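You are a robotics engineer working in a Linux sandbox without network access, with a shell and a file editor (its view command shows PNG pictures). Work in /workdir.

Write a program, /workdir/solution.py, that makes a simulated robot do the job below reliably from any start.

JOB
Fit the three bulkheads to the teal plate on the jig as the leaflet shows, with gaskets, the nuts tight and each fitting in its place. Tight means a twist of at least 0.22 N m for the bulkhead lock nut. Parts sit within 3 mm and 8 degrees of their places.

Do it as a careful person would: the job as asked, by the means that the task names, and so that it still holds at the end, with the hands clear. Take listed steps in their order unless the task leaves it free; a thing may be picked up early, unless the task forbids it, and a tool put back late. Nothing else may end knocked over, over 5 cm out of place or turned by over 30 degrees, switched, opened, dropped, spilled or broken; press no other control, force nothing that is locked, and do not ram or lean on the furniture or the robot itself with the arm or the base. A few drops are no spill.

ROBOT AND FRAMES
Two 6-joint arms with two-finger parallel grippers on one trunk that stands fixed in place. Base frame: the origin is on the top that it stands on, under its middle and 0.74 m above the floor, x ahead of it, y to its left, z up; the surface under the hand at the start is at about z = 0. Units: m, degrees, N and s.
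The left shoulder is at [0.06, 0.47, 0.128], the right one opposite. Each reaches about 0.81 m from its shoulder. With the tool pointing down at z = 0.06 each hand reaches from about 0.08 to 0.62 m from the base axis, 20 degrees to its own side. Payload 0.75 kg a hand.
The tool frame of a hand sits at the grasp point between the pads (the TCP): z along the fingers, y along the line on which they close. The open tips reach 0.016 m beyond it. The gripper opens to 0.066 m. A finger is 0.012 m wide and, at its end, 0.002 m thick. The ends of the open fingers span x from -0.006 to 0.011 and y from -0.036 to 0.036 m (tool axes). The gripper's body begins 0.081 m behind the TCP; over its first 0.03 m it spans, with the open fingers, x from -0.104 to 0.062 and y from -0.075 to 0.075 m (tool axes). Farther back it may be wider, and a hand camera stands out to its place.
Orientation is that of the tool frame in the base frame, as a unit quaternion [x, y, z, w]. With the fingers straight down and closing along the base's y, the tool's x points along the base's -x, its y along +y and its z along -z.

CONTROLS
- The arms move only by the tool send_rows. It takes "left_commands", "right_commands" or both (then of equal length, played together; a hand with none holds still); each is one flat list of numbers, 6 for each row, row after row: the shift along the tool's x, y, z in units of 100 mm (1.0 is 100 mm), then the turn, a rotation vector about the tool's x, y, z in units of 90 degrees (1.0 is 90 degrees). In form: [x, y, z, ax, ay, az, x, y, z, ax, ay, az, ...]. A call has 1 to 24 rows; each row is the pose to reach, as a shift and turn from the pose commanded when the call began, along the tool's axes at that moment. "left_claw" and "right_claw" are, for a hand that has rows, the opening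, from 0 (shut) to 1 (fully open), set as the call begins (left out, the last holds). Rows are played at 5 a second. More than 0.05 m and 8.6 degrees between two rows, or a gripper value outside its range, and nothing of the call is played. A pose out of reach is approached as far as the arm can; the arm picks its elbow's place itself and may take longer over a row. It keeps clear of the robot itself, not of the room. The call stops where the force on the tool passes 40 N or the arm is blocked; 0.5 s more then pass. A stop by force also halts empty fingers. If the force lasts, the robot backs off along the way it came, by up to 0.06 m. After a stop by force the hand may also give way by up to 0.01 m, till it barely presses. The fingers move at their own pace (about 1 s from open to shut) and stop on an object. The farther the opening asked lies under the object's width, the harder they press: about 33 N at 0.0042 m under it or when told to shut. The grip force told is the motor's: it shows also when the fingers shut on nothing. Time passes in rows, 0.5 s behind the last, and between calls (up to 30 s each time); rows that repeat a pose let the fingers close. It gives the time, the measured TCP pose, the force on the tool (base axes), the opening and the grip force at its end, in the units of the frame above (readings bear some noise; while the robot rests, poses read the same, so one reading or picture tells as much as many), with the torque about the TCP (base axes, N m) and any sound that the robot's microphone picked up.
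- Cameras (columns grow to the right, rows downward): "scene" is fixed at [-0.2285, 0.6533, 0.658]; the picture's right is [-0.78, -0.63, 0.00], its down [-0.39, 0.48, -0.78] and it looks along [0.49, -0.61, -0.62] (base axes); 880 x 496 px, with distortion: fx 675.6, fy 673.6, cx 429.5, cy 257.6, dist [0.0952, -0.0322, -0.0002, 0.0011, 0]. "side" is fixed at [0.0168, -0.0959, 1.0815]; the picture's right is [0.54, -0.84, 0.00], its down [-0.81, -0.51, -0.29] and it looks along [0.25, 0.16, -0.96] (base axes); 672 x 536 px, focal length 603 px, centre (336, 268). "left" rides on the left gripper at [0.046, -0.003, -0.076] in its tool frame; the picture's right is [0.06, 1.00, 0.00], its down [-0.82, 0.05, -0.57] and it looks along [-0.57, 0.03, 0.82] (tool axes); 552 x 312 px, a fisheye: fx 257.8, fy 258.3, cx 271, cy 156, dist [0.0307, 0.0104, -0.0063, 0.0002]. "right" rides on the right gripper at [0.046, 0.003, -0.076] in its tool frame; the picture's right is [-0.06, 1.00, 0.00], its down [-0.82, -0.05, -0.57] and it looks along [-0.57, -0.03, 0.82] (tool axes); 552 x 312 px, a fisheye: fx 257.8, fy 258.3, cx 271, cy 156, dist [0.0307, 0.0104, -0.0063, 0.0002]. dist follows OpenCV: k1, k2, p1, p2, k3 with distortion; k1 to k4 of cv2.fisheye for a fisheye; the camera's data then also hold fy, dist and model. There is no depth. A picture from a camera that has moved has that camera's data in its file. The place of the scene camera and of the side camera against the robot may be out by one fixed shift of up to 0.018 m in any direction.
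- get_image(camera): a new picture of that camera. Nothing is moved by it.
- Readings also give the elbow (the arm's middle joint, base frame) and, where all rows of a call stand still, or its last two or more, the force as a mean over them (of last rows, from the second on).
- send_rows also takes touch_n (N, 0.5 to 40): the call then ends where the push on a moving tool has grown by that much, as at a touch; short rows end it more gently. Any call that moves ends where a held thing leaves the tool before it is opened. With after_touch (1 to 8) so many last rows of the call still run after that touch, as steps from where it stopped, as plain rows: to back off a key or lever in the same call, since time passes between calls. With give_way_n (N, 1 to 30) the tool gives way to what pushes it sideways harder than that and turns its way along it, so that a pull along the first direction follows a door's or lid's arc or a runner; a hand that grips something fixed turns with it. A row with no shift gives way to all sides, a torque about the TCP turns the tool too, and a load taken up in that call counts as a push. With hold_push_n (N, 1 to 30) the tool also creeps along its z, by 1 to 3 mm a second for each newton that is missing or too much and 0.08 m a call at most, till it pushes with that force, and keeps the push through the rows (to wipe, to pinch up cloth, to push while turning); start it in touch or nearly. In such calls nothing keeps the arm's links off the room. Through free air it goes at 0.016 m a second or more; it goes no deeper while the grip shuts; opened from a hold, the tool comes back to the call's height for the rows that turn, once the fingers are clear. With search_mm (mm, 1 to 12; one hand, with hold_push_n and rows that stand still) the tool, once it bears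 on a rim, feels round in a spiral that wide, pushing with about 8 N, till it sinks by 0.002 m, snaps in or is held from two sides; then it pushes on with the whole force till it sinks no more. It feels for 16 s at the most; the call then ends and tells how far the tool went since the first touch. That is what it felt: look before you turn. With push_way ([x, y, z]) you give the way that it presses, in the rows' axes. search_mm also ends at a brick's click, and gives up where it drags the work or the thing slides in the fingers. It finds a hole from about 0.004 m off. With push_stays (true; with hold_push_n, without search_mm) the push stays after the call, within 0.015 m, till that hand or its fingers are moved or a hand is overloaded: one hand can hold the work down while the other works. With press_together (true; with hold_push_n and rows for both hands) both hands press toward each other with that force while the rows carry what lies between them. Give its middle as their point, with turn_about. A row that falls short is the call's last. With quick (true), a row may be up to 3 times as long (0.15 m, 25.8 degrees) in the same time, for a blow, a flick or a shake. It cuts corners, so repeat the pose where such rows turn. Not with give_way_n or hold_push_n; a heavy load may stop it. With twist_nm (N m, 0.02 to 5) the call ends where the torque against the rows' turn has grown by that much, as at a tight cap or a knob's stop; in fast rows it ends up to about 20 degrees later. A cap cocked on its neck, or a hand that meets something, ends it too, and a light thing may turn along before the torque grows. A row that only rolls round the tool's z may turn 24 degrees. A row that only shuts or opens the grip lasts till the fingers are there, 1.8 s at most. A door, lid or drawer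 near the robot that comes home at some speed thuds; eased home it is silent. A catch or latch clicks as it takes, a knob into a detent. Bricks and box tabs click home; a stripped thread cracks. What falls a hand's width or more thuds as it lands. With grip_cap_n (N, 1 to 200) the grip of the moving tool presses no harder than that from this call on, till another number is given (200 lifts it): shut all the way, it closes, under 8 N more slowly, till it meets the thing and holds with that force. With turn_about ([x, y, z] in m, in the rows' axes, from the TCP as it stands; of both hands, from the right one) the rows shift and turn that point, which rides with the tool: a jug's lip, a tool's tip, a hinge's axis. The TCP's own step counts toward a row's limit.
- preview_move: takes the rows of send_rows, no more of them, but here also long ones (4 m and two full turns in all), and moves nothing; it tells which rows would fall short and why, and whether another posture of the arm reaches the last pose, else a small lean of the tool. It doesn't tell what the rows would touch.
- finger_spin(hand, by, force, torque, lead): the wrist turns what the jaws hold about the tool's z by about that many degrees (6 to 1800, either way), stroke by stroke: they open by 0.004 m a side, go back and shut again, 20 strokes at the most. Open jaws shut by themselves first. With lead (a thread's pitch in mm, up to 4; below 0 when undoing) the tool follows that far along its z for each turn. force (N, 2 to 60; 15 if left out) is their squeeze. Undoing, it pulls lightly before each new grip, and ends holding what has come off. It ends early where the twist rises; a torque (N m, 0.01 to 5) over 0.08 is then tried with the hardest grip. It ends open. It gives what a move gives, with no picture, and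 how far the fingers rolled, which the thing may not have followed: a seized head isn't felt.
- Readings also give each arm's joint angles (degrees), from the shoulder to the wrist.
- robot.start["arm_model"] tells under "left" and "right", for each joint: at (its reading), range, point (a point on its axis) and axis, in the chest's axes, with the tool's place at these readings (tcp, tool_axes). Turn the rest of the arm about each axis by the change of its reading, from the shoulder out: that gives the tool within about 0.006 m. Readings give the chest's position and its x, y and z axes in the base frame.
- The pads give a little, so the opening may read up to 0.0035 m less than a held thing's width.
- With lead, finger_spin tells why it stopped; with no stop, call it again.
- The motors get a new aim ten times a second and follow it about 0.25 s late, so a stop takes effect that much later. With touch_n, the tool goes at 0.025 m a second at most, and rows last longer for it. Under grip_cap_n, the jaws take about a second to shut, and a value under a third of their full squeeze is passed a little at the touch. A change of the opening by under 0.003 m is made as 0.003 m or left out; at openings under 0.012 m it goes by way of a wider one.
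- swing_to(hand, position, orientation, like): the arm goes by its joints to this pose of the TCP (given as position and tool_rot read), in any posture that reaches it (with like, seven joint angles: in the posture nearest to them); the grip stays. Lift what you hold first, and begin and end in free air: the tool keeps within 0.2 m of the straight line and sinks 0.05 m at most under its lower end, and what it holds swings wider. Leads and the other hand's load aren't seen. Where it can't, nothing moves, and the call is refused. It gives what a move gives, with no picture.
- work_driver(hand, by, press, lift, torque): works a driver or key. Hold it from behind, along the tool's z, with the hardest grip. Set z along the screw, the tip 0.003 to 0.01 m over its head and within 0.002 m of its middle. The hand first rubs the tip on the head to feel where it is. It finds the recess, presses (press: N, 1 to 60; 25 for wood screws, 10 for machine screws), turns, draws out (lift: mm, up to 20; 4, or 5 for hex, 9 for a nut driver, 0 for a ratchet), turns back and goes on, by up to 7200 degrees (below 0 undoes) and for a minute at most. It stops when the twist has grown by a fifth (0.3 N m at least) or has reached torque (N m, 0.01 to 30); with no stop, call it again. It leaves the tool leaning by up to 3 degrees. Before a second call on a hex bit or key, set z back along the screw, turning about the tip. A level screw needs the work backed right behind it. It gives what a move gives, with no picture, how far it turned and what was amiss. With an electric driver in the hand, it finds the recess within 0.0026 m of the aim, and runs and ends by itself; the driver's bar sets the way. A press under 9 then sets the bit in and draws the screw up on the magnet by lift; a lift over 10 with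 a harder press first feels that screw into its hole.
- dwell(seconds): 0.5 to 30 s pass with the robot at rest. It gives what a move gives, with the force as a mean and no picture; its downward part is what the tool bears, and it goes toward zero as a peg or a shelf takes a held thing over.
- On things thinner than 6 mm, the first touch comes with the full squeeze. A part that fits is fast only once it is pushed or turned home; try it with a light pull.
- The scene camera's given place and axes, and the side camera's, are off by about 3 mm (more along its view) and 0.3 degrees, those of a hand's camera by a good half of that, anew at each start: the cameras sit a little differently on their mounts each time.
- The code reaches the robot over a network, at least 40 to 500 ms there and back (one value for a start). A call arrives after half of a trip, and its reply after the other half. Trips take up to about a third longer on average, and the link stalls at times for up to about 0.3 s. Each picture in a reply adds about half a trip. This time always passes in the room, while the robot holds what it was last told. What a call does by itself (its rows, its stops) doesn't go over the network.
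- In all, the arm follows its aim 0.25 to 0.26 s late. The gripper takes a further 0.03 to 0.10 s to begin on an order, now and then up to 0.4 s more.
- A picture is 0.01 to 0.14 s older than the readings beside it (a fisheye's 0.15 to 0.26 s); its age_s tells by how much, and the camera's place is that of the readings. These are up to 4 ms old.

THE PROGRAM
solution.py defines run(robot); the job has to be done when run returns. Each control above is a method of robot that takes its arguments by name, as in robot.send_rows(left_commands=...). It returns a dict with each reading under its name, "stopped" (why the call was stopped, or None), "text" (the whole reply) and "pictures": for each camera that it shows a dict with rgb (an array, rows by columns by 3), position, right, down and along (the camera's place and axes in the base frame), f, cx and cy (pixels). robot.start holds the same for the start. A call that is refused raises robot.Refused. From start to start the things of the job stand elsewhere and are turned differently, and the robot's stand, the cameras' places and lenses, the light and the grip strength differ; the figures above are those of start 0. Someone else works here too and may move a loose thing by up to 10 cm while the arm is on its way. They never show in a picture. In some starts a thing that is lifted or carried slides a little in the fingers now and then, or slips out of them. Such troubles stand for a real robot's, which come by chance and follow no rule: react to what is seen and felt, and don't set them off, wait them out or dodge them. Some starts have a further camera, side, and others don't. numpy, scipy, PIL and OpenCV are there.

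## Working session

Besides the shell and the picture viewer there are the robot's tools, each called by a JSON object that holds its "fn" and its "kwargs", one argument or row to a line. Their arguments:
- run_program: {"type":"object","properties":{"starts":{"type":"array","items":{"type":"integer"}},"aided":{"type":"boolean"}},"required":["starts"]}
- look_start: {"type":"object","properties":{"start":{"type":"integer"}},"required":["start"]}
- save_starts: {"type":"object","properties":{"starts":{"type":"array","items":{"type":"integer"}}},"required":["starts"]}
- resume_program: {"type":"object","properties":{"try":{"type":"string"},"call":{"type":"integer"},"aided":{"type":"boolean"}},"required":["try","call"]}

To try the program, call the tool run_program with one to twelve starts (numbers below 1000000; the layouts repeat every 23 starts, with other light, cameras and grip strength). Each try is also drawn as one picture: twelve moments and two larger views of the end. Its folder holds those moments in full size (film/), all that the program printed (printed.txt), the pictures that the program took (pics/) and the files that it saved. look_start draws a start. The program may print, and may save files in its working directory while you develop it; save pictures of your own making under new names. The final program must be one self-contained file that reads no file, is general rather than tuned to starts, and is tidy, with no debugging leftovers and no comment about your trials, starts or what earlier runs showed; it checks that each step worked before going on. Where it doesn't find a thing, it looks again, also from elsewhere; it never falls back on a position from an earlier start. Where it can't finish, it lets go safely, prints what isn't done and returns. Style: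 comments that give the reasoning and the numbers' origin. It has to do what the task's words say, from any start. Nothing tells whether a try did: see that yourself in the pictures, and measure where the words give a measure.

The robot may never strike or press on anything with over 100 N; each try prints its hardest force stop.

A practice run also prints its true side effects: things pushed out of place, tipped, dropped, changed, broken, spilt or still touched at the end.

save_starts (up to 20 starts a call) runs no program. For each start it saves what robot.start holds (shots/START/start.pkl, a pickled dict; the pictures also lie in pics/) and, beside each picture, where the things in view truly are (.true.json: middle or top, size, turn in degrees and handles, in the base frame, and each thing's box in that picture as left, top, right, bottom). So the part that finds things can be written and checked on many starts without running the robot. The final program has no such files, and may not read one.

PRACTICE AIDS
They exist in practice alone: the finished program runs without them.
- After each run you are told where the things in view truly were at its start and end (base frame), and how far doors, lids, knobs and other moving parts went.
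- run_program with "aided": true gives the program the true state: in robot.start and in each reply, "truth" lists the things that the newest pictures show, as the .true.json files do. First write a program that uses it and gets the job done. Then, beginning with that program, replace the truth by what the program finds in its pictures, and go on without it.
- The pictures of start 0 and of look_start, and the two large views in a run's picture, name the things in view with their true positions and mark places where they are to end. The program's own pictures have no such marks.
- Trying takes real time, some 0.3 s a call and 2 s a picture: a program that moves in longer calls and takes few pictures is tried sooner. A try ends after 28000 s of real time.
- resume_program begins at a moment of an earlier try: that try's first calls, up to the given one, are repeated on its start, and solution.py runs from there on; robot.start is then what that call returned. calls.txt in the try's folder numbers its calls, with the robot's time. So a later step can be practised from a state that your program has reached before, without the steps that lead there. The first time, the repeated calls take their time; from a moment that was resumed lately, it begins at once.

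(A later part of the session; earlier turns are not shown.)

```bash
cd /workdir && cat src/b_shapes.py src/c_view.py
```

```text
# ---------------------------------------------------------------- shapes (sizes given in mm)

# Typical colours, for a table of (185, 183, 175). "shade" is the inside of the valve or of a nut.
PALETTE = dict(table=(185, 183, 175), wood=(175, 140, 100), orange=(190, 95, 35), red=(175, 60, 40),
               teal=(55, 140, 132), black=(42, 42, 44), grey=(80, 82, 88), blue=(35, 65, 135),
               white=(215, 213, 208), shade=(110, 108, 104), bore=(36, 38, 44))
COLOUR = {name: number for number, name in enumerate(PALETTE)}
LOG_COLOUR = np.log(np.array(list(PALETTE.values())) + 8.0)
MURKY = np.isin(list(PALETTE), ("black", "grey", "shade"))  # gloss and shadow make these alike
FAR = 9.0  # the depth of a ray that hits nothing


class Circle:
    def __init__(self, diameter, x=0):
        self.radius, self.centre = diameter / 2 * MM, np.array([x * MM, 0])

    def span(self, eye, rays):
        """The depths at which rays enter and leave the outline, seen along z."""
        off = eye[:2] - self.centre
        a, b = np.maximum((rays[:, :2] ** 2).sum(1), 1e-12), rays[:, :2] @ off
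        root = b * b - a * (off @ off - self.radius ** 2)
        half = np.sqrt(np.maximum(root, 0))
        return np.where(root > 0, (-b - half) / a, FAR), np.where(root > 0, (half - b) / a, -FAR)

    def rim(self, spacing):
        """Points on the outline and its directions there."""
        turns = np.linspace(0, 2 * np.pi, max(16, int(2 * np.pi * self.radius / spacing)), endpoint=False)
        out = np.c_[np.cos(turns), np.sin(turns)]
        return self.centre + self.radius * out, out[:, ::-1] * [-1, 1]

    def uprights(self, eye):
        """Where the upright edges of the silhouette stand."""
        off = eye[:2] - self.centre
        if norm(off) < 1.2 * self.radius:
            return np.zeros((0, 2))
        turns = np.arctan2(off[1], off[0]) + np.array([1, -1]) * np.arccos(self.radius / norm(off))
        return self.centre + self.radius * np.c_[np.cos(turns), np.sin(turns)]


class Polygon:
    """Convex and anticlockwise; the methods are those of Circle."""

    def __init__(self, corners):
        self.corners = np.array(corners) * MM
        self.sides = np.roll(self.corners, -1, 0) - self.corners
        self.normals = unit(self.sides[:, ::-1] * [1, -1])

    def span(self, eye, rays):
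        slope = rays[:, :2] @ self.normals.T + 1e-12
        depth = (self.normals * (self.corners - eye[:2])).sum(1) / slope
        return np.where(slope < 0, depth, -FAR).max(1), np.where(slope > 0, depth, FAR).min(1)

    def rim(self, spacing):
        points = [np.linspace(corner, corner + side, int(norm(side) / spacing) + 3)[1:-1]
                  for corner, side in zip(self.corners, self.sides)]
        return np.vstack(points), np.repeat(unit(self.sides), [len(p) for p in points], 0)

    def uprights(self, eye):
        return self.corners


def hexagon(flats, x=0):
    turns = (np.arange(6) + 0.5) * 60 * DEG
    return Polygon(np.c_[np.cos(turns), np.sin(turns)] * flats / np.sqrt(3) + [x, 0])


def box(length, width, x=0):
    return Polygon(np.array([[1, -1], [1, 1], [-1, 1], [-1, -1]]) * [length / 2, width / 2] + [x, 0])


class Solid:
    """An outline drawn up from z0 to z1, less its holes."""

    def __init__(self, colour, z0, z1, outer, *holes):
        # The inner walls of the valve and of the jig's pockets lie in deep shade.
        self.colour, self.inner = COLOUR[colour], COLOUR[dict(white="shade", orange="black").get(colour, colour)]
        self.z0, self.z1, self.outer, self.holes = z0 * MM, z1 * MM, outer, holes
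        spacing = (6 if len(outer.rim(3 * MM)[0]) > 100 else 3) * MM
        rims = [outer.rim(spacing)] + [hole.rim(3 * MM) for hole in holes]
        flat, ways = (np.vstack(column) for column in zip(*rims))
        self.points = np.vstack([np.insert(flat, 2, z, 1) for z in (self.z0, self.z1)])
        self.ways = np.tile(np.insert(ways, 2, 0, 1), (2, 1))

    def hit(self, eye, rays):
        """Depth and colour of what each ray meets first."""
        # Seen from nearly above, the side of a black flange mirrors the ground and only its top shows.
        mirrors = self.colour == COLOUR["black"] and self.z0 == 0 and norm(eye[:2]) < 0.5 * eye[2]
        ends = (np.array([[self.z1 - 0.01 * MM if mirrors else self.z0], [self.z1]]) - eye[2]) / (rays[:, 2] + 1e-12)
        near, far = self.outer.span(eye, rays)
        near, far = np.maximum(near, ends.min(0)), np.minimum(far, ends.max(0))
        colour = np.full(len(rays), self.colour)
        for hole in self.holes:
            enter, leave = hole.span(eye, rays)
            inside = (enter <= near) & (near < leave)
            near[inside], colour[inside] = leave[inside], self.inner
        return np.where((0 < near) & (near < far), near, FAR), colour

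    def edges(self, eye):
        """Points that may lie on an edge as seen from the eye, and the edge's direction."""
        feet = self.outer.uprights(eye)
        heights = np.arange(self.z0 + 1.5 * MM, self.z1 - 1 * MM, 3 * MM)
        points = np.c_[np.repeat(feet, len(heights), 0), np.tile(heights, len(feet))]
        return np.vstack([self.points, points]), np.vstack([self.ways, np.tile(Z, (len(points), 1))])


def turned_part(colour, stages, *holes):
    """Round stages, each a diameter and the height where it ends."""
    floors = [0] + [top for _, top in stages]
    return [Solid(colour, floor, top, Circle(diameter), *holes) for floor, (diameter, top) in zip(floors, stages)]


# Measured from close pictures. Each origin is in the middle of the underside; the long things
# lie along x, and the valve's handle is at +x. Deep bores are left out: they are as dark as their rims.
PITCH = 85
STATIONS = (-PITCH, 0, PITCH)
SHAPES = dict(
    jig=[Solid("wood", 0, 18, box(280, 88.7))]
    + [Solid("orange", 18, 24, hexagon(54, x), hexagon(46, x)) for x in STATIONS],
    bulkhead=[Solid("black", 0, 8.5, hexagon(44.2)), Solid("black", 8.5, 32, Circle(27.5))],
    gasket=turned_part("red", [(44, 4)], Circle(30)),
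    plate=[Solid("teal", 0, 8, box(250, 58), *[Circle(31, x) for x in STATIONS])],
    nut=turned_part("black", [(45.6, 3), (41, 15)]) + [Solid("shade", z, z + 0.1, Circle(30.5)) for z in (-0.1, 15)],
    barb=turned_part("grey", [(20.4, 29), (30, 43), (18, 67), (16, 73)]) + [Solid("bore", 73, 73.1, Circle(11.8))],
    pipe=turned_part("blue", [(20.4, 71), (28.5, 95)]),
    valve=turned_part("white", [(20.4, 26), (28, 44.5), (36, 64), (32, 66)])
    + [Solid("shade", 66, 66.5, Circle(21.3)), Solid("white", 66, 88, Circle(28.5), Circle(21.3)),
       Solid("white", 47, 57, box(9, 9.5, 21.5)), Solid("red", 31, 78, box(8, 10.4, 29.7))])


class Part:
    def __init__(self, kind, T, perched=False):
        self.kind, self.T, self.solids = kind, T, SHAPES[kind]
        self.perched = perched  # it lies on something whose height and slope are not known
        self.origin = None  # where it was picked up
        self.seat, self.felt = None, False  # once built: its pose on the jig, and that it was felt to be home
        self.cloud = np.vstack([solid.points for solid in self.solids])
        self.middle = (self.cloud.min(0) + self.cloud.max(0)) / 2
        self.radius = norm(self.cloud - self.middle).max() + 2 * MM
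        self.height = self.cloud[:, 2].max()
        # The share of its outline that a picture bore out, and what is fair: white hardly shows on the table.
        self.score, self.fair, self.distance = 0.0, 0.45 if kind == "valve" else 0.6, FAR

    def seen_in(self, view):
        self.distance = norm(self.centre() - view.eye)
        return self

    def worth(self):
        """A near picture tells more than a far one."""
        return self.score - self.fair - self.distance

    def centre(self):
        return apply(self.T, self.middle)

    def points(self):
        return apply(self.T, self.cloud)


def cast(parts, eye, rays):
    """Depth, colour and index of the part that each ray meets first."""
    depth, colour, who = np.full(len(rays), FAR), np.zeros(len(rays), int), np.full(len(rays), -1)
    for index, part in enumerate(parts):
        off = part.centre() - eye
        near = np.nonzero(off @ off - (rays @ off) ** 2 < part.radius ** 2)[0]
        own_eye, own_rays = apply(inverse(part.T), eye), rays[near] @ part.T[:3, :3]
        for solid in part.solids if len(near) else []:
            its_depth, its_colour = solid.hit(own_eye, own_rays)
            nearer = its_depth < depth[near]
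            hits = near[nearer]
            depth[hits], colour[hits], who[hits] = its_depth[nearer], its_colour[nearer], index
    return depth, colour, who


# ---------------------------------------------------------------- pictures

# The silhouette of one finger, from its back over the tip to its far edge (tool frame, y from
# the pad), and further points that take in the knuckle. Triangulated from the hand cameras.
FINGER = np.array([[21.5, 24, -43], [9.15, 0.3, 16.45], [-0.45, -0.4, 14.7], [-22.9, 5.5, -50.7]]) * MM
KNUCKLE = np.array([[-20, 6, -66], [10, 90, -72], [33, 90, -49], [32, 20, -48], [22.5, 20, -34]]) * MM
TIPS = np.array([3, 0, 15.5]) * MM  # the middle between the fingertips
EDGE = np.dtype([("own", float, 3), ("pixel", float, 2), ("normal", float, 2), ("inside", int), ("outside", int)])


def camera_pose(picture):
    turn = Rotation.from_matrix(np.c_[picture["right"], picture["down"], picture["along"]])
    return pose(picture["position"], turn.as_rotvec())


def sample(image, pixels, how=cv2.INTER_LINEAR):
    pixels = pixels.astype(np.float32)
    return cv2.remap(image, pixels[..., 0], pixels[..., 1], how, borderMode=cv2.BORDER_REPLICATE)


def step_weights(edges):
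    """Weights on the log colours that make the expected step across each edge count 1.

    Where the hue changes, brightness counts little: shadows change that as well. Dark things are
    the exception, since their sides mirror the hue of what is round them."""
    step = LOG_COLOUR[edges["outside"]] - LOG_COLOUR[edges["inside"]]
    grey = step.mean(1, keepdims=True)
    weights = step - grey * np.where((norm(step - grey) > 0.3) & (edges["inside"] != COLOUR["black"]), 0.9, 0)[:, None]
    return weights / (weights * step).sum(1, keepdims=True)


def agreement(misfit, edges):
    """The share of an outline that is borne out; a misfit of 0.8 pixels counts half."""
    return (0.5 ** ((misfit / 0.8) ** 2)).sum() / max(len(edges), 15)


def faint(edges):
    """White on the table: by the light it is the brighter or the darker of the two."""
    return (edges["inside"] == COLOUR["white"]) & (edges["outside"] == COLOUR["table"])


class View:
    """A picture of a hand's fisheye camera. T is the camera's pose, q the arm's reading."""

    def __init__(self, picture, arm, q, mount):
        self.arm, self.q, self.gap, self.T, self.colours = arm, q, arm.gap, mount, None
        self.focal = np.array([picture["f"], picture["fy"]])
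        self.middle, self.bend = np.array([picture["cx"], picture["cy"]]), picture["dist"]
        # Blur mixes light, not pixel values, so edges lie true only in linear light.
        self.light = cv2.GaussianBlur((picture["rgb"].astype(np.float32) / 255) ** 2.2, (0, 0), 0.6)
        self.logs = np.log(255 * self.light ** (1 / 2.2) + 8)
        rows, columns = np.indices(self.light.shape[:2])
        free = (np.hypot(columns - self.middle[0], rows - self.middle[1]) < 1.09 * self.focal[0]).astype(np.uint8)
        for corners in self.fingers(np.vstack([FINGER[1:], KNUCKLE])):
            border = np.linspace(corners, np.roll(corners, -1, 0), 8, axis=1).reshape(-1, 3)
            cv2.fillPoly(free, [self.project(border).round().astype(np.int32)], 0)
        self.free = cv2.erode(free, np.ones((7, 7), np.uint8), borderValue=0) > 0

    def fingers(self, points):
        return [(points + self.gap / 2 * Y) * [1, side, 1] for side in (1, -1)]

    @property
    def eye(self):
        return self.T[:3, 3]

    def stretch(self, angle):
        return 1 + np.polyval([*self.bend[::-1], 0], angle * angle)

    def project(self, points):
        seen = (np.asarray(points) - self.eye) @ self.T[:3, :3]
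        angle = np.minimum(np.arctan2(norm(seen[..., :2]), seen[..., 2]), 1.5)
        return unit(seen[..., :2]) * (angle * self.stretch(angle))[..., None] * self.focal + self.middle

    def rays(self, pixels):
        off = (np.atleast_2d(pixels) - self.middle) / self.focal
        angle = norm(off)
        for _ in range(5):
            angle = norm(off) / self.stretch(angle)
        return np.c_[unit(off) * np.sin(angle)[:, None], np.cos(angle)] @ self.T[:3, :3].T

    def at_height(self, pixels, z):
        rays = self.rays(pixels)
        return self.eye + rays * ((z - self.eye[2]) / np.minimum(rays[:, 2:], -1e-3))

    def pixels(self, part, length):
        """How long a length looks at the part, within what is worth searching."""
        return np.clip(length * self.focal[0] / norm(part.centre() - self.eye), 5, 24)

    def shows(self, pixels):
        column, row = np.clip(np.round(pixels), 0, np.array(self.free.shape[::-1]) - 1).astype(int).T
        return self.free[row, column]

    def outline(self, part, others=()):
        """The part's visible edges between two colours; the normals point off the part."""
        own_eye = apply(inverse(part.T), self.eye)
        own, ways = (np.vstack(column) for column in zip(*[solid.edges(own_eye) for solid in part.solids]))
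        points = apply(part.T, own)
        keep = self.shows(self.project(points))
        own, points, ways = own[keep], points[keep], ways[keep] @ part.T[:3, :3].T
        rays = unit(points - self.eye)
        across = unit(np.cross(rays, ways))
        # Two rays graze the edge, and two more make sure that no other edge is within 1.6 pixels.
        fan = rays + np.array([-1.6, -0.05, 0.05, 1.6])[:, None, None] / self.focal[0] * across
        parts = [part] + [other for other in others if other is not part]
        depth, colour, who = (a.reshape(4, -1) for a in cast(parts, self.eye, unit(fan.reshape(-1, 3))))
        first = depth[1] < depth[2]
        keep = ((colour[0] == colour[1]) & (colour[1] != colour[2]) & (colour[2] == colour[3]) & ~MURKY[colour[1:3]].all(0)
                & (abs(depth[1:3].min(0) - norm(points - self.eye)) < 3 * MM) & (np.where(first, who[1], who[2]) == 0))
        edges = np.zeros(len(own), EDGE)
        edges["own"], edges["pixel"] = own, self.project(points)
        edges["normal"] = self.normals(points, ways, across * np.where(first, 1, -1)[:, None])
        edges["inside"], edges["outside"] = np.where(first, colour[1:3], colour[2:0:-1])
        return edges[keep]

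    def normals(self, points, ways, outward):
        pixels = self.project(points)
        normals = unit(self.project(points + 1e-4 * ways) - pixels)[:, ::-1] * [1, -1]
        return normals * np.sign(((self.project(points + 1e-4 * outward) - pixels) * normals).sum(1))[:, None]

    def best_shift(self, edges, reach):
        """The shift in the picture that lays the edges best on colour steps, and how well (0 to 1)."""
        edges = edges[::len(edges) // 120 + 1]
        steps = np.arange(-reach, reach + 1, 1.5)
        shifts = np.stack(np.meshgrid(steps, steps), -1).reshape(-1, 2)
        out, inn = (sample(self.logs, (edges["pixel"] + side * edges["normal"])[:, None] + shifts) for side in (1.7, -1.7))
        strength = ((out - inn) * step_weights(edges)[:, None]).sum(2)
        strength[faint(edges)] = abs(strength[faint(edges)])
        scores = np.clip(strength / 0.6, -0.3, 1).mean(0)
        return shifts[scores.argmax()], scores.max()

    def match(self, edges, reach):
        """Moves each edge along its normal to the nearest step of its kind; drops those with none."""
        if not len(edges):
            return edges
        offsets = np.arange(-reach - 2, reach + 2.01, 0.5)
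        line = edges["pixel"][:, None] + edges["normal"][:, None] * offsets[:, None]
        light, logs = sample(self.light, line, cv2.INTER_CUBIC), sample(self.logs, line)
        strength = ((logs[:, 8:] - logs[:, :-8]) * step_weights(edges)[:, None]).sum(2)
        strength[faint(edges)] = abs(strength[faint(edges)])
        offsets, each = offsets[4:-4], np.arange(len(edges))
        best = np.argmax(np.minimum(strength, 1) * (1 - 0.4 * (offsets / reach) ** 2) + 0.05 * strength, 1)
        # Near that step the edge is where the light changes fastest, to a part of a pixel.
        level = (light * unit(light[each, best + 8] - light[each, best])[:, None]).sum(2)
        slope = level[:, 6:-2] - level[:, 2:-6]
        peak = np.argmax(np.where(abs(np.arange(len(offsets)) - best[:, None]) <= 3, slope, -9), 1).clip(1, len(offsets) - 2)
        before, top, after = (slope[each, peak + k] for k in (-1, 0, 1))
        offset = offsets[peak] + 0.25 * (before - after) / np.minimum(before - 2 * top + after, -1e-6)
        found = edges.copy()
        found["pixel"] += found["normal"] * offset[:, None]
        return found[(strength[each, best] > 0.2) & (top >= np.maximum(before, after))]

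    def misfit(self, points, found):
        """Pixels from the found edges to their points, and how that changes as a point shifts."""
        def along_normal(moved):
            return ((self.project(moved) - found["pixel"]) * found["normal"]).sum(-1)

        misfit = along_normal(points)
        return misfit, ((along_normal(points + 1e-5 * np.eye(3)[:, None]) - misfit) / 1e-5).T

    def rate(self, part, others):
        edges = self.outline(part, others)
        found = self.match(edges, 2)
        return agreement(self.misfit(apply(part.T, found["own"]), found)[0], edges)

    def finger_edges(self):
        """The outline of the open fingers; T has to be the camera's pose in the tool frame."""
        pieces = []
        for side, corners in zip((1, -1), self.fingers(FINGER)):
            for a, b, span in zip(corners, corners[1:], ((0.3, 0.95, 14), (0.3, 0.7, 3), (0.06, 0.6, 14))):
                edges = np.zeros(span[2], EDGE)
                edges["own"] = a + np.linspace(*span)[:, None] * (b - a)
                edges["pixel"], edges["inside"] = self.project(edges["own"]), COLOUR["black"]
                way = unit(self.project(edges["own"] + 1e-4 * (b - a)) - edges["pixel"])
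                edges["normal"] = way[:, ::-1] * [-side, side]
                pieces.append(edges)
        return np.concatenate(pieces)


def fit(view, parts, others, doubt, reaches, shifts=None):
    """Lays the parts' outlines on the picture's edges by robust least squares.

    The unknowns are a twist of the camera, a twist of each part, and by how many pixels each
    outline looks too wide. doubt is the covariance of the twists. The parts and the view are
    moved; the twists are returned with their new covariance. Each part's score becomes the
    share of its outline that is borne out."""
    camera, starts, count = view.T, [part.T for part in parts], len(doubt)
    prior = block_diag(np.linalg.inv(doubt), np.eye(len(parts)) / 0.2 ** 2)
    unknown = np.zeros(len(prior))
    for reach in reaches:
        outlines = [view.outline(part, others) for part in parts]
        for edges, shift in zip(outlines, shifts or []):
            edges["pixel"] += shift
        matches = [view.match(edges, reach) for edges in outlines]
        for round_ in range(3):
            normal, gradient = prior.copy(), prior @ unknown
            for k, (part, found) in enumerate(zip(parts, matches)):
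                points = apply(part.T, found["own"])
                misfit, slope = view.misfit(points, found)
                misfit += unknown[count + k]
                J = np.zeros((len(found), len(unknown)))
                J[:, :6] = -np.c_[slope, np.cross(points - view.eye, slope)]
                J[:, 6 * k + 6:6 * k + 12] = np.c_[slope, np.cross(points - part.T[:3, 3], slope)]
                J[:, count + k] = 1
                # Neighbouring points err alike, so an outline counts as 60 points of half a pixel at most.
                weight = min(1, 60 / max(len(found), 1)) / 0.5 ** 2 / np.where(faint(found), 4, 1)
                if round_ or not shifts:
                    weight = weight / (1 + (3 * misfit / reach) ** 2)
                normal += J.T @ (J * weight[:, None])
                gradient += J.T @ (weight * misfit)
                part.score = agreement(misfit, outlines[k])
            unknown -= np.linalg.solve(normal, gradient)
            view.T = nudge(camera, unknown[:6])
            for k, part in enumerate(parts):
                part.T = nudge(starts[k], unknown[6 * k + 6:6 * k + 12])
        shifts = None
    return unknown[:count], np.linalg.inv(normal)[:count, :count]
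```

```bash
cd /workdir && cat src/d_scene.py
```

```text
# ---------------------------------------------------------------- what lies where

COUNT = dict(bulkhead=3, gasket=3, plate=1, nut=3, barb=1, pipe=1, valve=1)
FITTINGS = ("valve", "pipe", "barb")  # from left to right, as the leaflet shows them from above
WARM, DARK = ("red", "orange"), ("black", "grey")
# Blobs of these colours hint at these kinds, if their area (square mm) is plausible.
HINTS = {("teal",): dict(plate=(5000, 22000)), ("blue",): dict(pipe=(250, 4000)),
         WARM: dict(gasket=(300, 1600), valve=(25, 900)), ("white",): dict(valve=(150, 4000)),
         DARK: dict(bulkhead=(700, 5000), nut=(400, 5000), barb=(200, 5000))}
# What a colour may pass for in gloss or shadow.
ALIKE = dict(black=DARK + ("shade",), grey=DARK + ("shade",), blue=DARK + ("blue",), red=WARM, teal=("teal",),
             bore=DARK + ("blue",), white=("white", "table", "shade"), shade=DARK + ("white", "table", "shade"))
# Heights (mm) of what a thing may lie on: its rest or board, or the table.
LEVELS = dict(gasket=(17, 0), plate=(20, 0))
# Headings to try for a standing part; round ones need one.
HEADINGS = dict(bulkhead=(0, 20, 40), plate=range(0, 180, 6), valve=range(0, 360, 30))
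# Other ways to rest, as the axis' angle from upright and a spin about the axis. They follow from
# the shapes: two rims touch the table, or the valve's handle does, alone or with the body or the foot.
TOPPLED = dict(pipe=((86.6, 0),), barb=((90, 0), (80, 0), (101, 0)), valve=((90, 67), (90, -67), (90, 0), (54, 0)),
               bulkhead=((108, 0), (180, 0), (180, 30)), nut=((105, 0), (180, 0)),
               gasket=((20, 0), (45, 0), (70, 0)))  # a gasket may lean on anything
# The leaflet's ink, by which its stand is found. It is 0.42 m wide, 0.265 m high and leans back by 0.16 m.
INK = np.array([[" .:#".index(mark) for mark in row] for row in (
    " :....:........:::...       ",
    " .     :.   :::   .:.:    . ",
    "       .    :::   ....   .. ",
    "                            ",
    " ####:: ..: .  : .   .###:. ",
    "     .  .::::..::#:: .::##: ",
    "                            ",
    "      ..     .       ...... ",
    " .   .#:.                   ",
    "               . .          ",
    "  :  .  ..: . .###:: ###### ",
    " :##:#. ::#.:  .::##.:::::: ",
    "          ..:               ",
    "                            ")], np.float32)
PLAY = np.array([0.4 * MM, 0.4 * MM, 0.3 * MM, 0.3 * DEG, 0.3 * DEG, 1.5 * DEG])  # of a part in its seat, one sigma
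TOP = np.mgrid[-0.12:0.62:0.006, -0.75:0.75:0.006, 0:1].reshape(3, -1).T  # a grid over the table


def upright(part):
    return part.T[2, 2] > np.cos(25 * DEG)


def looseness(part):
    """How far (one sigma) a part that lies about may be from where it is thought to be."""
    if abs(part.T[2, 2]) < 0.9:
        return np.array([20 * MM, 20 * MM, (5 if part.perched else 2) * MM, 4 * DEG, 4 * DEG, 20 * DEG])
    height = 5 if part.perched or part.kind in FITTINGS else 0.2  # fittings may stand on an 8 mm board
    tilt = 4 if part.perched else 0.2
    return np.array([20 * MM, 20 * MM, height * MM, tilt * DEG, tilt * DEG, (20 if part.kind in HEADINGS else 0.01) * DEG])


def toppled(kind):
    """The other ways to rest, at every heading."""
    return [pose(turn=heading * DEG * Z) @ pose(turn=tilt * DEG * Y) @ pose(turn=spin * DEG * Z)
            for tilt, spin in TOPPLED.get(kind, ()) for heading in range(0, 360 if tilt < 180 else 1, 20)]


def in_reach_zone(points):
    """The top in front of the robot, without the arms' and the trunk's feet."""
    x, y = points[..., 0], abs(points[..., 1])
    return (-0.12 < x) & (x < 0.62) & (y < 0.75) & (np.hypot(x - 0.06, y - 0.47) > 0.1) & (np.hypot(x, y) > 0.06)


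def colours_of(view, names):
    """The pixels whose nearest colour of the palette is one of these, with the table as white."""
    if view.colours is None:
        rows, columns = np.indices(view.free.shape)[:, ::4, ::4].reshape(2, -1)
        on_top = in_reach_zone(view.at_height(np.c_[columns, rows], 0)) & view.free[rows, columns]
        logs = view.logs[rows, columns][on_top if on_top.sum() > 50 else view.free[rows, columns]]
        table = np.median(logs[logs[:, 2] >= np.percentile(logs[:, 2], 60)], 0)
        off = (view.logs - table + LOG_COLOUR[0]).astype(np.float32)[:, :, None] - LOG_COLOUR[:COLOUR["bore"]].astype(np.float32)
        view.colours = np.where(view.free, ((off ** 2).sum(3) - 2.5 * off.mean(3) ** 2).argmin(2), -1)
    return np.isin(view.colours, [COLOUR[name] for name in names]).astype(np.uint8)


def filled(view, part, others):
    """The share of the part's face that is in sight and has about its colour."""
    left, top, width, height = cv2.boundingRect(hull(view, part.points()))
    step = int(np.sqrt(width * height) / 30) + 1
    pixels = np.mgrid[left:left + width:step, top:top + height:step].reshape(2, -1).T
    pixels = pixels[view.shows(pixels)]
    rays = view.rays(pixels)
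    depth, colour, who = cast([part], view.eye, rays)
    clear, good = depth < cast(others, view.eye, rays)[0] + 5 * MM, np.zeros(len(pixels), bool)
    for name, alike in ALIKE.items():
        good |= (colour == COLOUR[name]) & (colours_of(view, alike)[pixels[:, 1], pixels[:, 0]] > 0)
    return (good & clear).sum() / max((who == 0).sum(), 1)


def reds_at(view, points):
    """Whether the picture is red at each of those points that it shows."""
    pixels = view.project(points)
    column, row = pixels[view.shows(pixels)].round().astype(int).T
    return colours_of(view, WARM)[row, column] > 0


def handle_in_view(view, T):
    """For a valve at T, how many points along its handle show red. Others count little against it: they may be in shade."""
    points = apply(T, np.linspace([29.7, 0, 33], [29.7, 0, 77], 23) * MM)
    in_sight = cast([Part("valve", T)], view.eye, unit(points - view.eye))[1] == COLOUR["red"]
    return (reds_at(view, points[in_sight]) - 0.2).sum()


def hull(view, points):
    return cv2.convexHull(view.project(points).round().astype(np.int32))


def find_leaflet(views):
    """Points all over the leaflet's face: slides its ink along each plane that it may stand in."""
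    up, across = np.meshgrid(np.linspace(0.965, 0.035, len(INK)), np.arange(0.55, -0.55, -0.015), indexing="ij")
    strip, inks, best = np.stack([0.16 * up, across, 0.265 * up], -1), [], (0, np.zeros((0, 3)))
    for view in views:
        thin = cv2.morphologyEx(view.logs.mean(2), cv2.MORPH_BLACKHAT, np.ones((21, 21), np.uint8))
        inks.append(cv2.GaussianBlur(np.minimum(thin, 0.7) * view.free, (0, 0), 3).astype(np.float32))
    for x in np.arange(0.3, 0.62, 0.01):
        for heading in np.arange(-24, 25, 3) * DEG:
            points = apply(pose(x * X, heading * Z), strip)
            seen = sum(sample(ink, view.project(points)) for view, ink in zip(views, inks))
            scores = cv2.matchTemplate(seen, INK, cv2.TM_CCOEFF_NORMED)[0]
            if scores.max() > best[0]:
                best = scores.max(), points[:, scores.argmax():scores.argmax() + INK.shape[1]].reshape(-1, 3)
    return best


class Scene:
    """Finds and follows the parts, and calibrates the arms on them as a Kalman filter would."""

    def __init__(self, robot, arms):
        self.robot, self.arms = robot, arms
        self.jig, self.loose, self.built, self.leaflet = None, [], [], np.zeros((0, 3))
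        self.votes = np.zeros((3, len(TOP)))  # how often each spot was seen, as wood, and as bare table
        # The filter's state: the errors of both arms, then the pose of the jig.
        self.doubt = np.diag(np.r_[ARM_DOUBT, ARM_DOUBT, 0.05, 0.05, 1e-5, 1e-5, 1e-5, 0.2] ** 2)
        for arm in arms:
            picture = robot.start["pictures"][arm.name]
            arm.given_mount = arm.mount = inverse(arm.chain(arm.q)[0]) @ camera_pose(picture)
            arm.sight = View(picture, arm, arm.q, arm.mount)  # for working out what a pose would show
            self.find_mount(arm.sight)

    def over_jig(self, points, margin):
        return (abs(apply(inverse(self.jig.T), points)[..., :2]) < np.array([140, 45]) * MM + margin).all(-1)

    def everything(self):
        return ([self.jig] if self.jig else []) + self.built + self.loose + [arm.held for arm in self.arms if arm.held]

    @staticmethod
    def find_mount(view):
        """The camera sits up to some millimetres off its given place; the open fingers tell by how much."""
        arm, shift = view.arm, np.zeros(3)
        if arm.mount is not arm.given_mount or view.gap < OPEN - 1 * MM:
            return
        for reach in (9, 6, 4, 2):
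            edges = view.finger_edges()
            found = view.match(edges, reach)
            for _ in range(3):
                misfit, slope = view.misfit(found["own"], found)
                weighted = slope.T / (1 + (3 * misfit / reach) ** 2)
                shift += np.linalg.solve(weighted @ slope + np.eye(3) / 0.005 ** 2, weighted @ misfit)
                view.T = pose(shift) @ arm.given_mount
        if (abs(misfit) < 0.8).sum() > 0.7 * len(edges):
            arm.mount = view.T

    def photo(self, arm):
        picture = self.robot.get_image(camera=arm.name)["pictures"][arm.name]
        view = View(picture, arm, arm.unchain(camera_pose(picture) @ inverse(arm.given_mount)), arm.mount)
        self.find_mount(view)
        self.place(view)
        return view

    def block(self, arm):
        return np.arange(len(ARM_DOUBT)) + self.arms.index(arm) * len(ARM_DOUBT)

    def place(self, view):
        """Gives the view its pose, and forgets the part of the arm's error that was another posture's."""
        arm, rest = view.arm, self.block(view.arm)[POSTURE_REST]
        arm.errors[POSTURE_REST] = self.doubt[rest] = self.doubt[:, rest] = 0
        self.doubt[rest, rest] = ARM_DOUBT[POSTURE_REST] ** 2
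        view.T = arm.tool(view.q) @ arm.mount
        if arm.held:
            arm.held.T = arm.tool(view.q) @ arm.hold

    def influence(self, view):
        """How the twists of the camera and of the jig depend on the filter's state."""
        G, to_camera = np.zeros((12, len(self.doubt))), lever(view.T[:3, :3] @ -inverse(view.arm.mount)[:3, 3])
        G[:6, self.block(view.arm)], G[6:, -6:] = to_camera @ view.arm.sensitivity(view.q), np.eye(6)
        return G

    def keep(self, G, before, twists, after):
        """Hands what a fit found out about the camera and the jig on to the filter's state."""
        gain = self.doubt @ G.T @ np.linalg.inv(before)
        self.doubt -= gain @ (before - after) @ gain.T
        self.doubt = (self.doubt + self.doubt.T) / 2
        for arm in self.arms:
            arm.errors += gain[self.block(arm)] @ twists

    def calibrate(self, view):
        """Learns from the jig and from what is built on it, if the view shows enough. Tells whether it did."""
        parts, camera, G = [self.jig] + self.built, view.T, self.influence(view)
        for part in self.built:
            part.T = self.jig.T @ part.seat
        before, poses = G @ self.doubt @ G.T, [part.T for part in parts]
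        outlines = [view.outline(part, self.everything()) for part in parts]
        counts = [len(edges) for edges in outlines]
        view.score = 0
        if sum(counts) < 30:
            return False
        # The built parts go with the jig, but for their play.
        tied = block_diag(np.eye(6), np.vstack([lever((part.T - self.jig.T)[:3, 3]) for part in parts]))
        doubt = tied @ before @ tied.T + np.diag(np.r_[np.zeros(12), np.tile(PLAY, len(self.built))] ** 2)
        spread = np.sqrt(np.trace(before[3:6, 3:6]) + np.trace(before[6:9, 6:9]) / norm(self.jig.centre() - view.eye) ** 2)
        shift, _ = view.best_shift(np.concatenate(outlines), np.clip(3 * spread * view.focal[0], 4, 30))
        twists, after = fit(view, parts, self.everything(), doubt, (6, 4, 2, 2), [shift] * len(parts))
        view.score = np.average([part.score for part in parts], weights=counts)
        if view.score < 0.4:
            view.T = camera
            for part, T in zip(parts, poses):
                part.T = T
            return False
        self.keep(G, before, twists[:12], after[:12, :12])
        return True

    def in_hand(self, view, fresh=False):
        """Measures how the held part sits in the fingers. Later views only count if it has clearly slid."""
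        def measure(swivel, scale, reach):
            part.T, part.score = tool @ pose(TIPS, swivel * DEG * Y) @ pose(-TIPS) @ arm.hold, 0.0
            edges, slack = view.outline(part, others), lever((part.T - tool @ pose(TIPS))[:3, 3]) @ axes * sigmas * scale
            if len(edges) >= 12:
                fit(view, [part], others, block_diag(1e-12 * np.eye(6), slack @ slack.T), (5, 3, 2), [view.best_shift(edges, reach)[0]])
            return part.score * (part.score > 0.6 * part.fair), inverse(tool) @ part.T

        arm, part, others = view.arm, view.arm.held, self.everything()
        tool = view.T @ inverse(arm.mount)
        part.T, axes = tool @ arm.hold, block_diag(tool[:3, :3], tool[:3, :3])
        # The pads set it sideways; it may slide between them and swivel about the fingertips.
        sigmas = np.array([0.8 * MM, 0.4 * MM, 0.8 * MM, 0.5 * DEG, 1 * DEG, (2 if part.kind in HEADINGS else 0.01) * DEG])
        as_was, was = view.rate(part, others), arm.hold
        score, hold = max([(as_was, arm.hold)] + ([measure(0, 1, 6)] if fresh else []), key=lambda entry: entry[0])
        swivels = (0, -12, 12, -24, 24, -36, 36) if score < part.fair else (0,)
        slid = [measure(swivel, [4, 1, 4, 1, 4, 2], 15) for swivel in swivels]
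        _, arm.hold = max([(score + 0.25, hold)] + slid, key=lambda entry: entry[0])
        part.T = tool @ arm.hold
        part.score = view.rate(part, others)
        if arm.hold is not was:
            note("hold" if arm.hold is hold else "SLID", as_was, part.score, twist_between(was, arm.hold) / np.repeat([MM, DEG], 3))

    def learn(self, view, parts):
        """Fits the camera and the given loose parts together and keeps what that tells."""
        G = self.influence(view)[:6]
        before = G @ self.doubt @ G.T
        doubt = block_diag(before, *[np.diag(looseness(part) ** 2) for part in parts])
        twists, after = fit(view, parts, self.everything(), doubt, (3, 2))
        self.keep(G, before, twists[:6], after[:6, :6])

    def trial(self, view, part, reach, doubt=None):
        """Moves one part to where the picture shows it, if that is within so many pixels, and scores it."""
        G, camera, others = self.influence(view)[:6], view.T, self.everything()
        edges, part.score = view.outline(part, others), 0.0
        if len(edges) >= 12:
            doubt = block_diag(G @ self.doubt @ G.T, np.diag((looseness(part) if doubt is None else doubt) ** 2))
            fit(view, [part], others, doubt, (5, 3, 2), [view.best_shift(edges, reach)[0]])
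        view.T = camera
        return part.score

    def find_handle(self, view, part, doubt=None):
        """A standing valve's body fits the picture at any heading, so its handle is sought all round."""
        if part.kind == "valve" and upright(part):
            turns = np.arange(-180, 180, 3) * DEG
            reds = np.array([handle_in_view(view, part.T @ pose(turn=turn * Z)) for turn in turns])
            turn = np.angle(np.exp(1j * turns)[reds > 0.8 * reds.max()].sum())
            other = Part("valve", part.T @ pose(turn=turn * Z), part.perched)
            self.trial(view, other, 6, doubt)
            part.score, part.T = max(((each.score * (handle_in_view(view, each.T) >= 0), each.T) for each in (part, other)),
                                     key=lambda entry: entry[0])

    def blobs(self, view, colours):
        """Middle (pixels) and area (square mm) of the patches of these colours that nothing known explains."""
        mask, known = colours_of(view, colours), np.zeros(view.free.shape, np.uint8)
        rows, columns = np.nonzero(cv2.dilate(mask, np.ones((7, 7), np.uint8)))
        _, colour, who = cast(self.everything(), view.eye, view.rays(np.c_[columns, rows]))
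        known[rows, columns] = (who >= 0) & np.isin(colour, [COLOUR[name] for name in colours + ("shade",)])
        mask[cv2.dilate(known, np.ones((7, 7), np.uint8)) > 0] = 0
        _, _, stats, middles = cv2.connectedComponentsWithStats(mask)
        for pixels, middle in zip(stats[1:, cv2.CC_STAT_AREA], middles[1:]):
            spot = view.at_height(middle, 0.015)[0]
            distance = norm(spot - view.eye)
            printed = len(self.leaflet) and cv2.pointPolygonTest(hull(view, self.leaflet), tuple(middle), False) > 0
            if pixels >= 10 and in_reach_zone(spot) and distance < 0.55 and not printed:
                yield middle, pixels * (distance / view.focal[0] / MM) ** 2

    def guesses(self, view, kind, colours, middle, fallen):
        """The part in each of its resting poses, with its coloured piece at the blob's middle.

        A fallen one may have toppled, and may have landed on the work or on a board."""
        rests, levels = [pose(turn=heading * DEG * Z) for heading in HEADINGS.get(kind, (0,))], LEVELS.get(kind, (0,))
        if fallen:
            rests += toppled(kind)
            spot = view.at_height(middle, 0.03)[0]
            if self.over_jig(spot, 20 * MM):
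                levels += (19, 28, 38, 50)
            elif norm((self.boards() - spot)[:, :2]).min(initial=FAR) < 25 * MM:
                levels += (8, 16)
        coloured = np.vstack([solid.points for solid in SHAPES[kind] if solid.colour in [COLOUR[name] for name in colours]])
        for rest in rests:
            for level in levels:
                part = Part(kind, rest, level not in LEVELS.get(kind, (0,)) or kind == "gasket" and rest[2, 2] < 0.99)
                part.T = raised(rest, level * MM - part.points()[:, 2].min())
                anchor = apply(part.T, (coloured.min(0) + coloured.max(0)) / 2)
                part.T = pose(view.at_height(middle, anchor[2])[0] - anchor) @ part.T
                yield part

    def best_of(self, view, guesses, share=0.8):
        """The guess that fits the picture best, of those with such a share of them in sight."""
        ranked = []
        for part in guesses:
            if view.shows(view.project(part.points())).mean() > share:
                edges = view.outline(part)
                if len(edges) >= 20:
                    ranked.append((view.best_shift(edges, view.pixels(part, 12 * MM))[1], part))
        ranked = [part for rating, part in sorted(ranked, key=lambda entry: -entry[0]) if rating > 0.3]
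        best = [part for kind in SHAPES for part in [part for part in ranked if part.kind == kind][:2]]
        return max(best, key=lambda part: self.trial(view, part, view.pixels(part, 12 * MM)), default=None)

    def find_jig(self, view):
        """Any ring of the pockets' size may be any of the three; the jig lies about across the robot."""
        rings = [view.at_height(middle, 24 * MM)[0] * [1, 1, 0] for middle, area in self.blobs(view, WARM) if 150 < area < 2000]
        jig = self.best_of(view, (Part("jig", pose(ring, heading * DEG * Z) @ pose(x * MM * X))
                                  for ring in rings for x in STATIONS for heading in range(-114, -65, 6)), 0.7)
        self.jig = jig if jig and jig.score > 0.6 else None

    def in_sight(self, view, part):
        return (norm(part.centre() - view.eye) < 0.5 and view.shows(view.project(part.points())).mean() > 0.8
                and len(view.outline(part, self.everything())) > 0.8 * len(view.outline(part)))

    def missing(self):
        kinds = [part.kind for part in self.everything()]
        return [kind for kind, count in COUNT.items() if kinds.count(kind) < count]

    def notice(self, views):
        """Takes in what pictures show of the loose parts: standing ones first, fallen ones if any are missing."""
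        self.confirm(views)
        for fallen in (False, True):
            sought = self.missing() if fallen else COUNT
            for view in views:
                self.place(view)
                for colours, kinds in HINTS.items():
                    for middle, area in list(self.blobs(view, colours)):
                        fitting = [kind for kind, (least, most) in kinds.items() if kind in sought and least < area < most]
                        part = self.best_of(view, (guess for kind in fitting for guess in self.guesses(view, kind, colours, middle, fallen)))
                        if part and part.score > part.fair and filled(view, part, self.everything()) > 0.65:
                            self.add(part.seen_in(view))
            self.confirm(views)

    def recognise(self, view, part):
        """A list of the part as this view shows it, or an empty one. From afar nut and bulkhead look alike."""
        guesses = [Part(part.kind, part.T, part.perched)]
        if part.kind in ("nut", "bulkhead") and upright(part):
            guesses += [Part(kind, part.T @ pose(turn=heading * DEG * Z), part.perched)
                        for kind, heading in (("nut", 0), ("bulkhead", 20), ("bulkhead", 40))]
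        elif part.kind == "gasket" and (part.perched or not upright(part)):
            guesses += [Part("gasket", pose(part.T[:3, 3]) @ rest, True) for rest in toppled("gasket")]
        again = self.best_of(view, guesses, 0.5)
        if again:
            self.find_handle(view, again)
        return [again.seen_in(view)] if again and again.score > 0.6 * again.fair and filled(view, again, []) > 0.5 else []

    def confirm(self, views):
        """Keeps each loose part that most of the views with it in sight bear out, as the best of them shows it."""
        for part in list(self.loose):
            found, expected = [], []
            for view in views:
                self.place(view)
                if self.in_sight(view, part):
                    expected.append(view)
            self.loose.remove(part)
            for view in expected:
                self.place(view)
                found += self.recognise(view, part)
            if 2 * len(found) > len(expected) or not expected:
                self.add(max(found or [part], key=Part.worth))

    def add(self, part):
        """Of two parts on one spot only the better seen one is real."""
        rivals = [other for other in self.loose if norm((other.centre() - part.centre())[:2]) < 35 * MM]
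        if all(other.worth() < part.worth() for other in rivals):
            self.loose = [other for other in self.loose if other not in rivals] + [part]

    def at_seat(self, view, kind, seat):
        """The part as the view shows it, in its seat or hung up at some height over it."""
        tries = [Part(kind, raised(self.jig.T @ seat, lift * MM), True) for lift in (0, 6, 12, 18, 24)]
        for k, part in enumerate(tries):
            doubt = np.array([MM, MM, 2 * MM, DEG, DEG, 2 * DEG]) * ([2, 2, 1.5, 4, 4, 2] if k else 1)
            self.trial(view, part, 9 if k else 4, doubt)
            self.find_handle(view, part, doubt)
            if kind == "gasket" and k == 0:  # red on the orange ring makes hardly any edge, so colour has to tell
                stub = apply(self.jig.T @ seat, np.mgrid[-8:9:4, -8:9:4, 14:25:2].reshape(3, -1).T * MM)
                part.score = (part.score + 0.2) * (reds_at(view, stub).sum() < 2)  # none of it hangs on the stub
            part.score *= filled(view, part, self.everything()) > 0.6
        if kind == "gasket":  # or it hangs askew on the stub's rim
            tries += self.recognise(view, Part(kind, raised(self.jig.T @ seat, 18 * MM), True))
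        note("at seat", np.array([part.score for part in tries] + [0.0]) * 10)
        # The tries that are hung up have more freedom to fit, so they have to be clearly better.
        return max(tries, key=lambda part: part.score + 0.2 * (part is tries[0])).seen_in(view)

    def boards(self, rim=20 * MM):
        """Points on the wooden boards, taken to be so high at the rim; along the middle may be 28 mm pegs."""
        seen, wood, _ = self.votes
        boards = (wood > 0.5 * seen) & (seen > 0) & ~self.over_jig(TOP, 10 * MM)
        inland = cKDTree(TOP[~boards]).query(TOP[boards])[0]
        return TOP[boards] + np.where(inland > 15 * MM, 28 * MM, rim)[:, None] * Z

    def vote(self, view):
        pixels = view.project(TOP + 8 * MM * Z)
        seen = np.nonzero(view.shows(pixels) & (norm(TOP - view.eye) < 0.5))[0]
        column, row = pixels[seen].round().astype(int).T
        self.votes[:, seen] += [np.ones(len(seen)), colours_of(view, ["wood"])[row, column],
                                colours_of(view, ["table", "white", "shade"])[row, column]]
```

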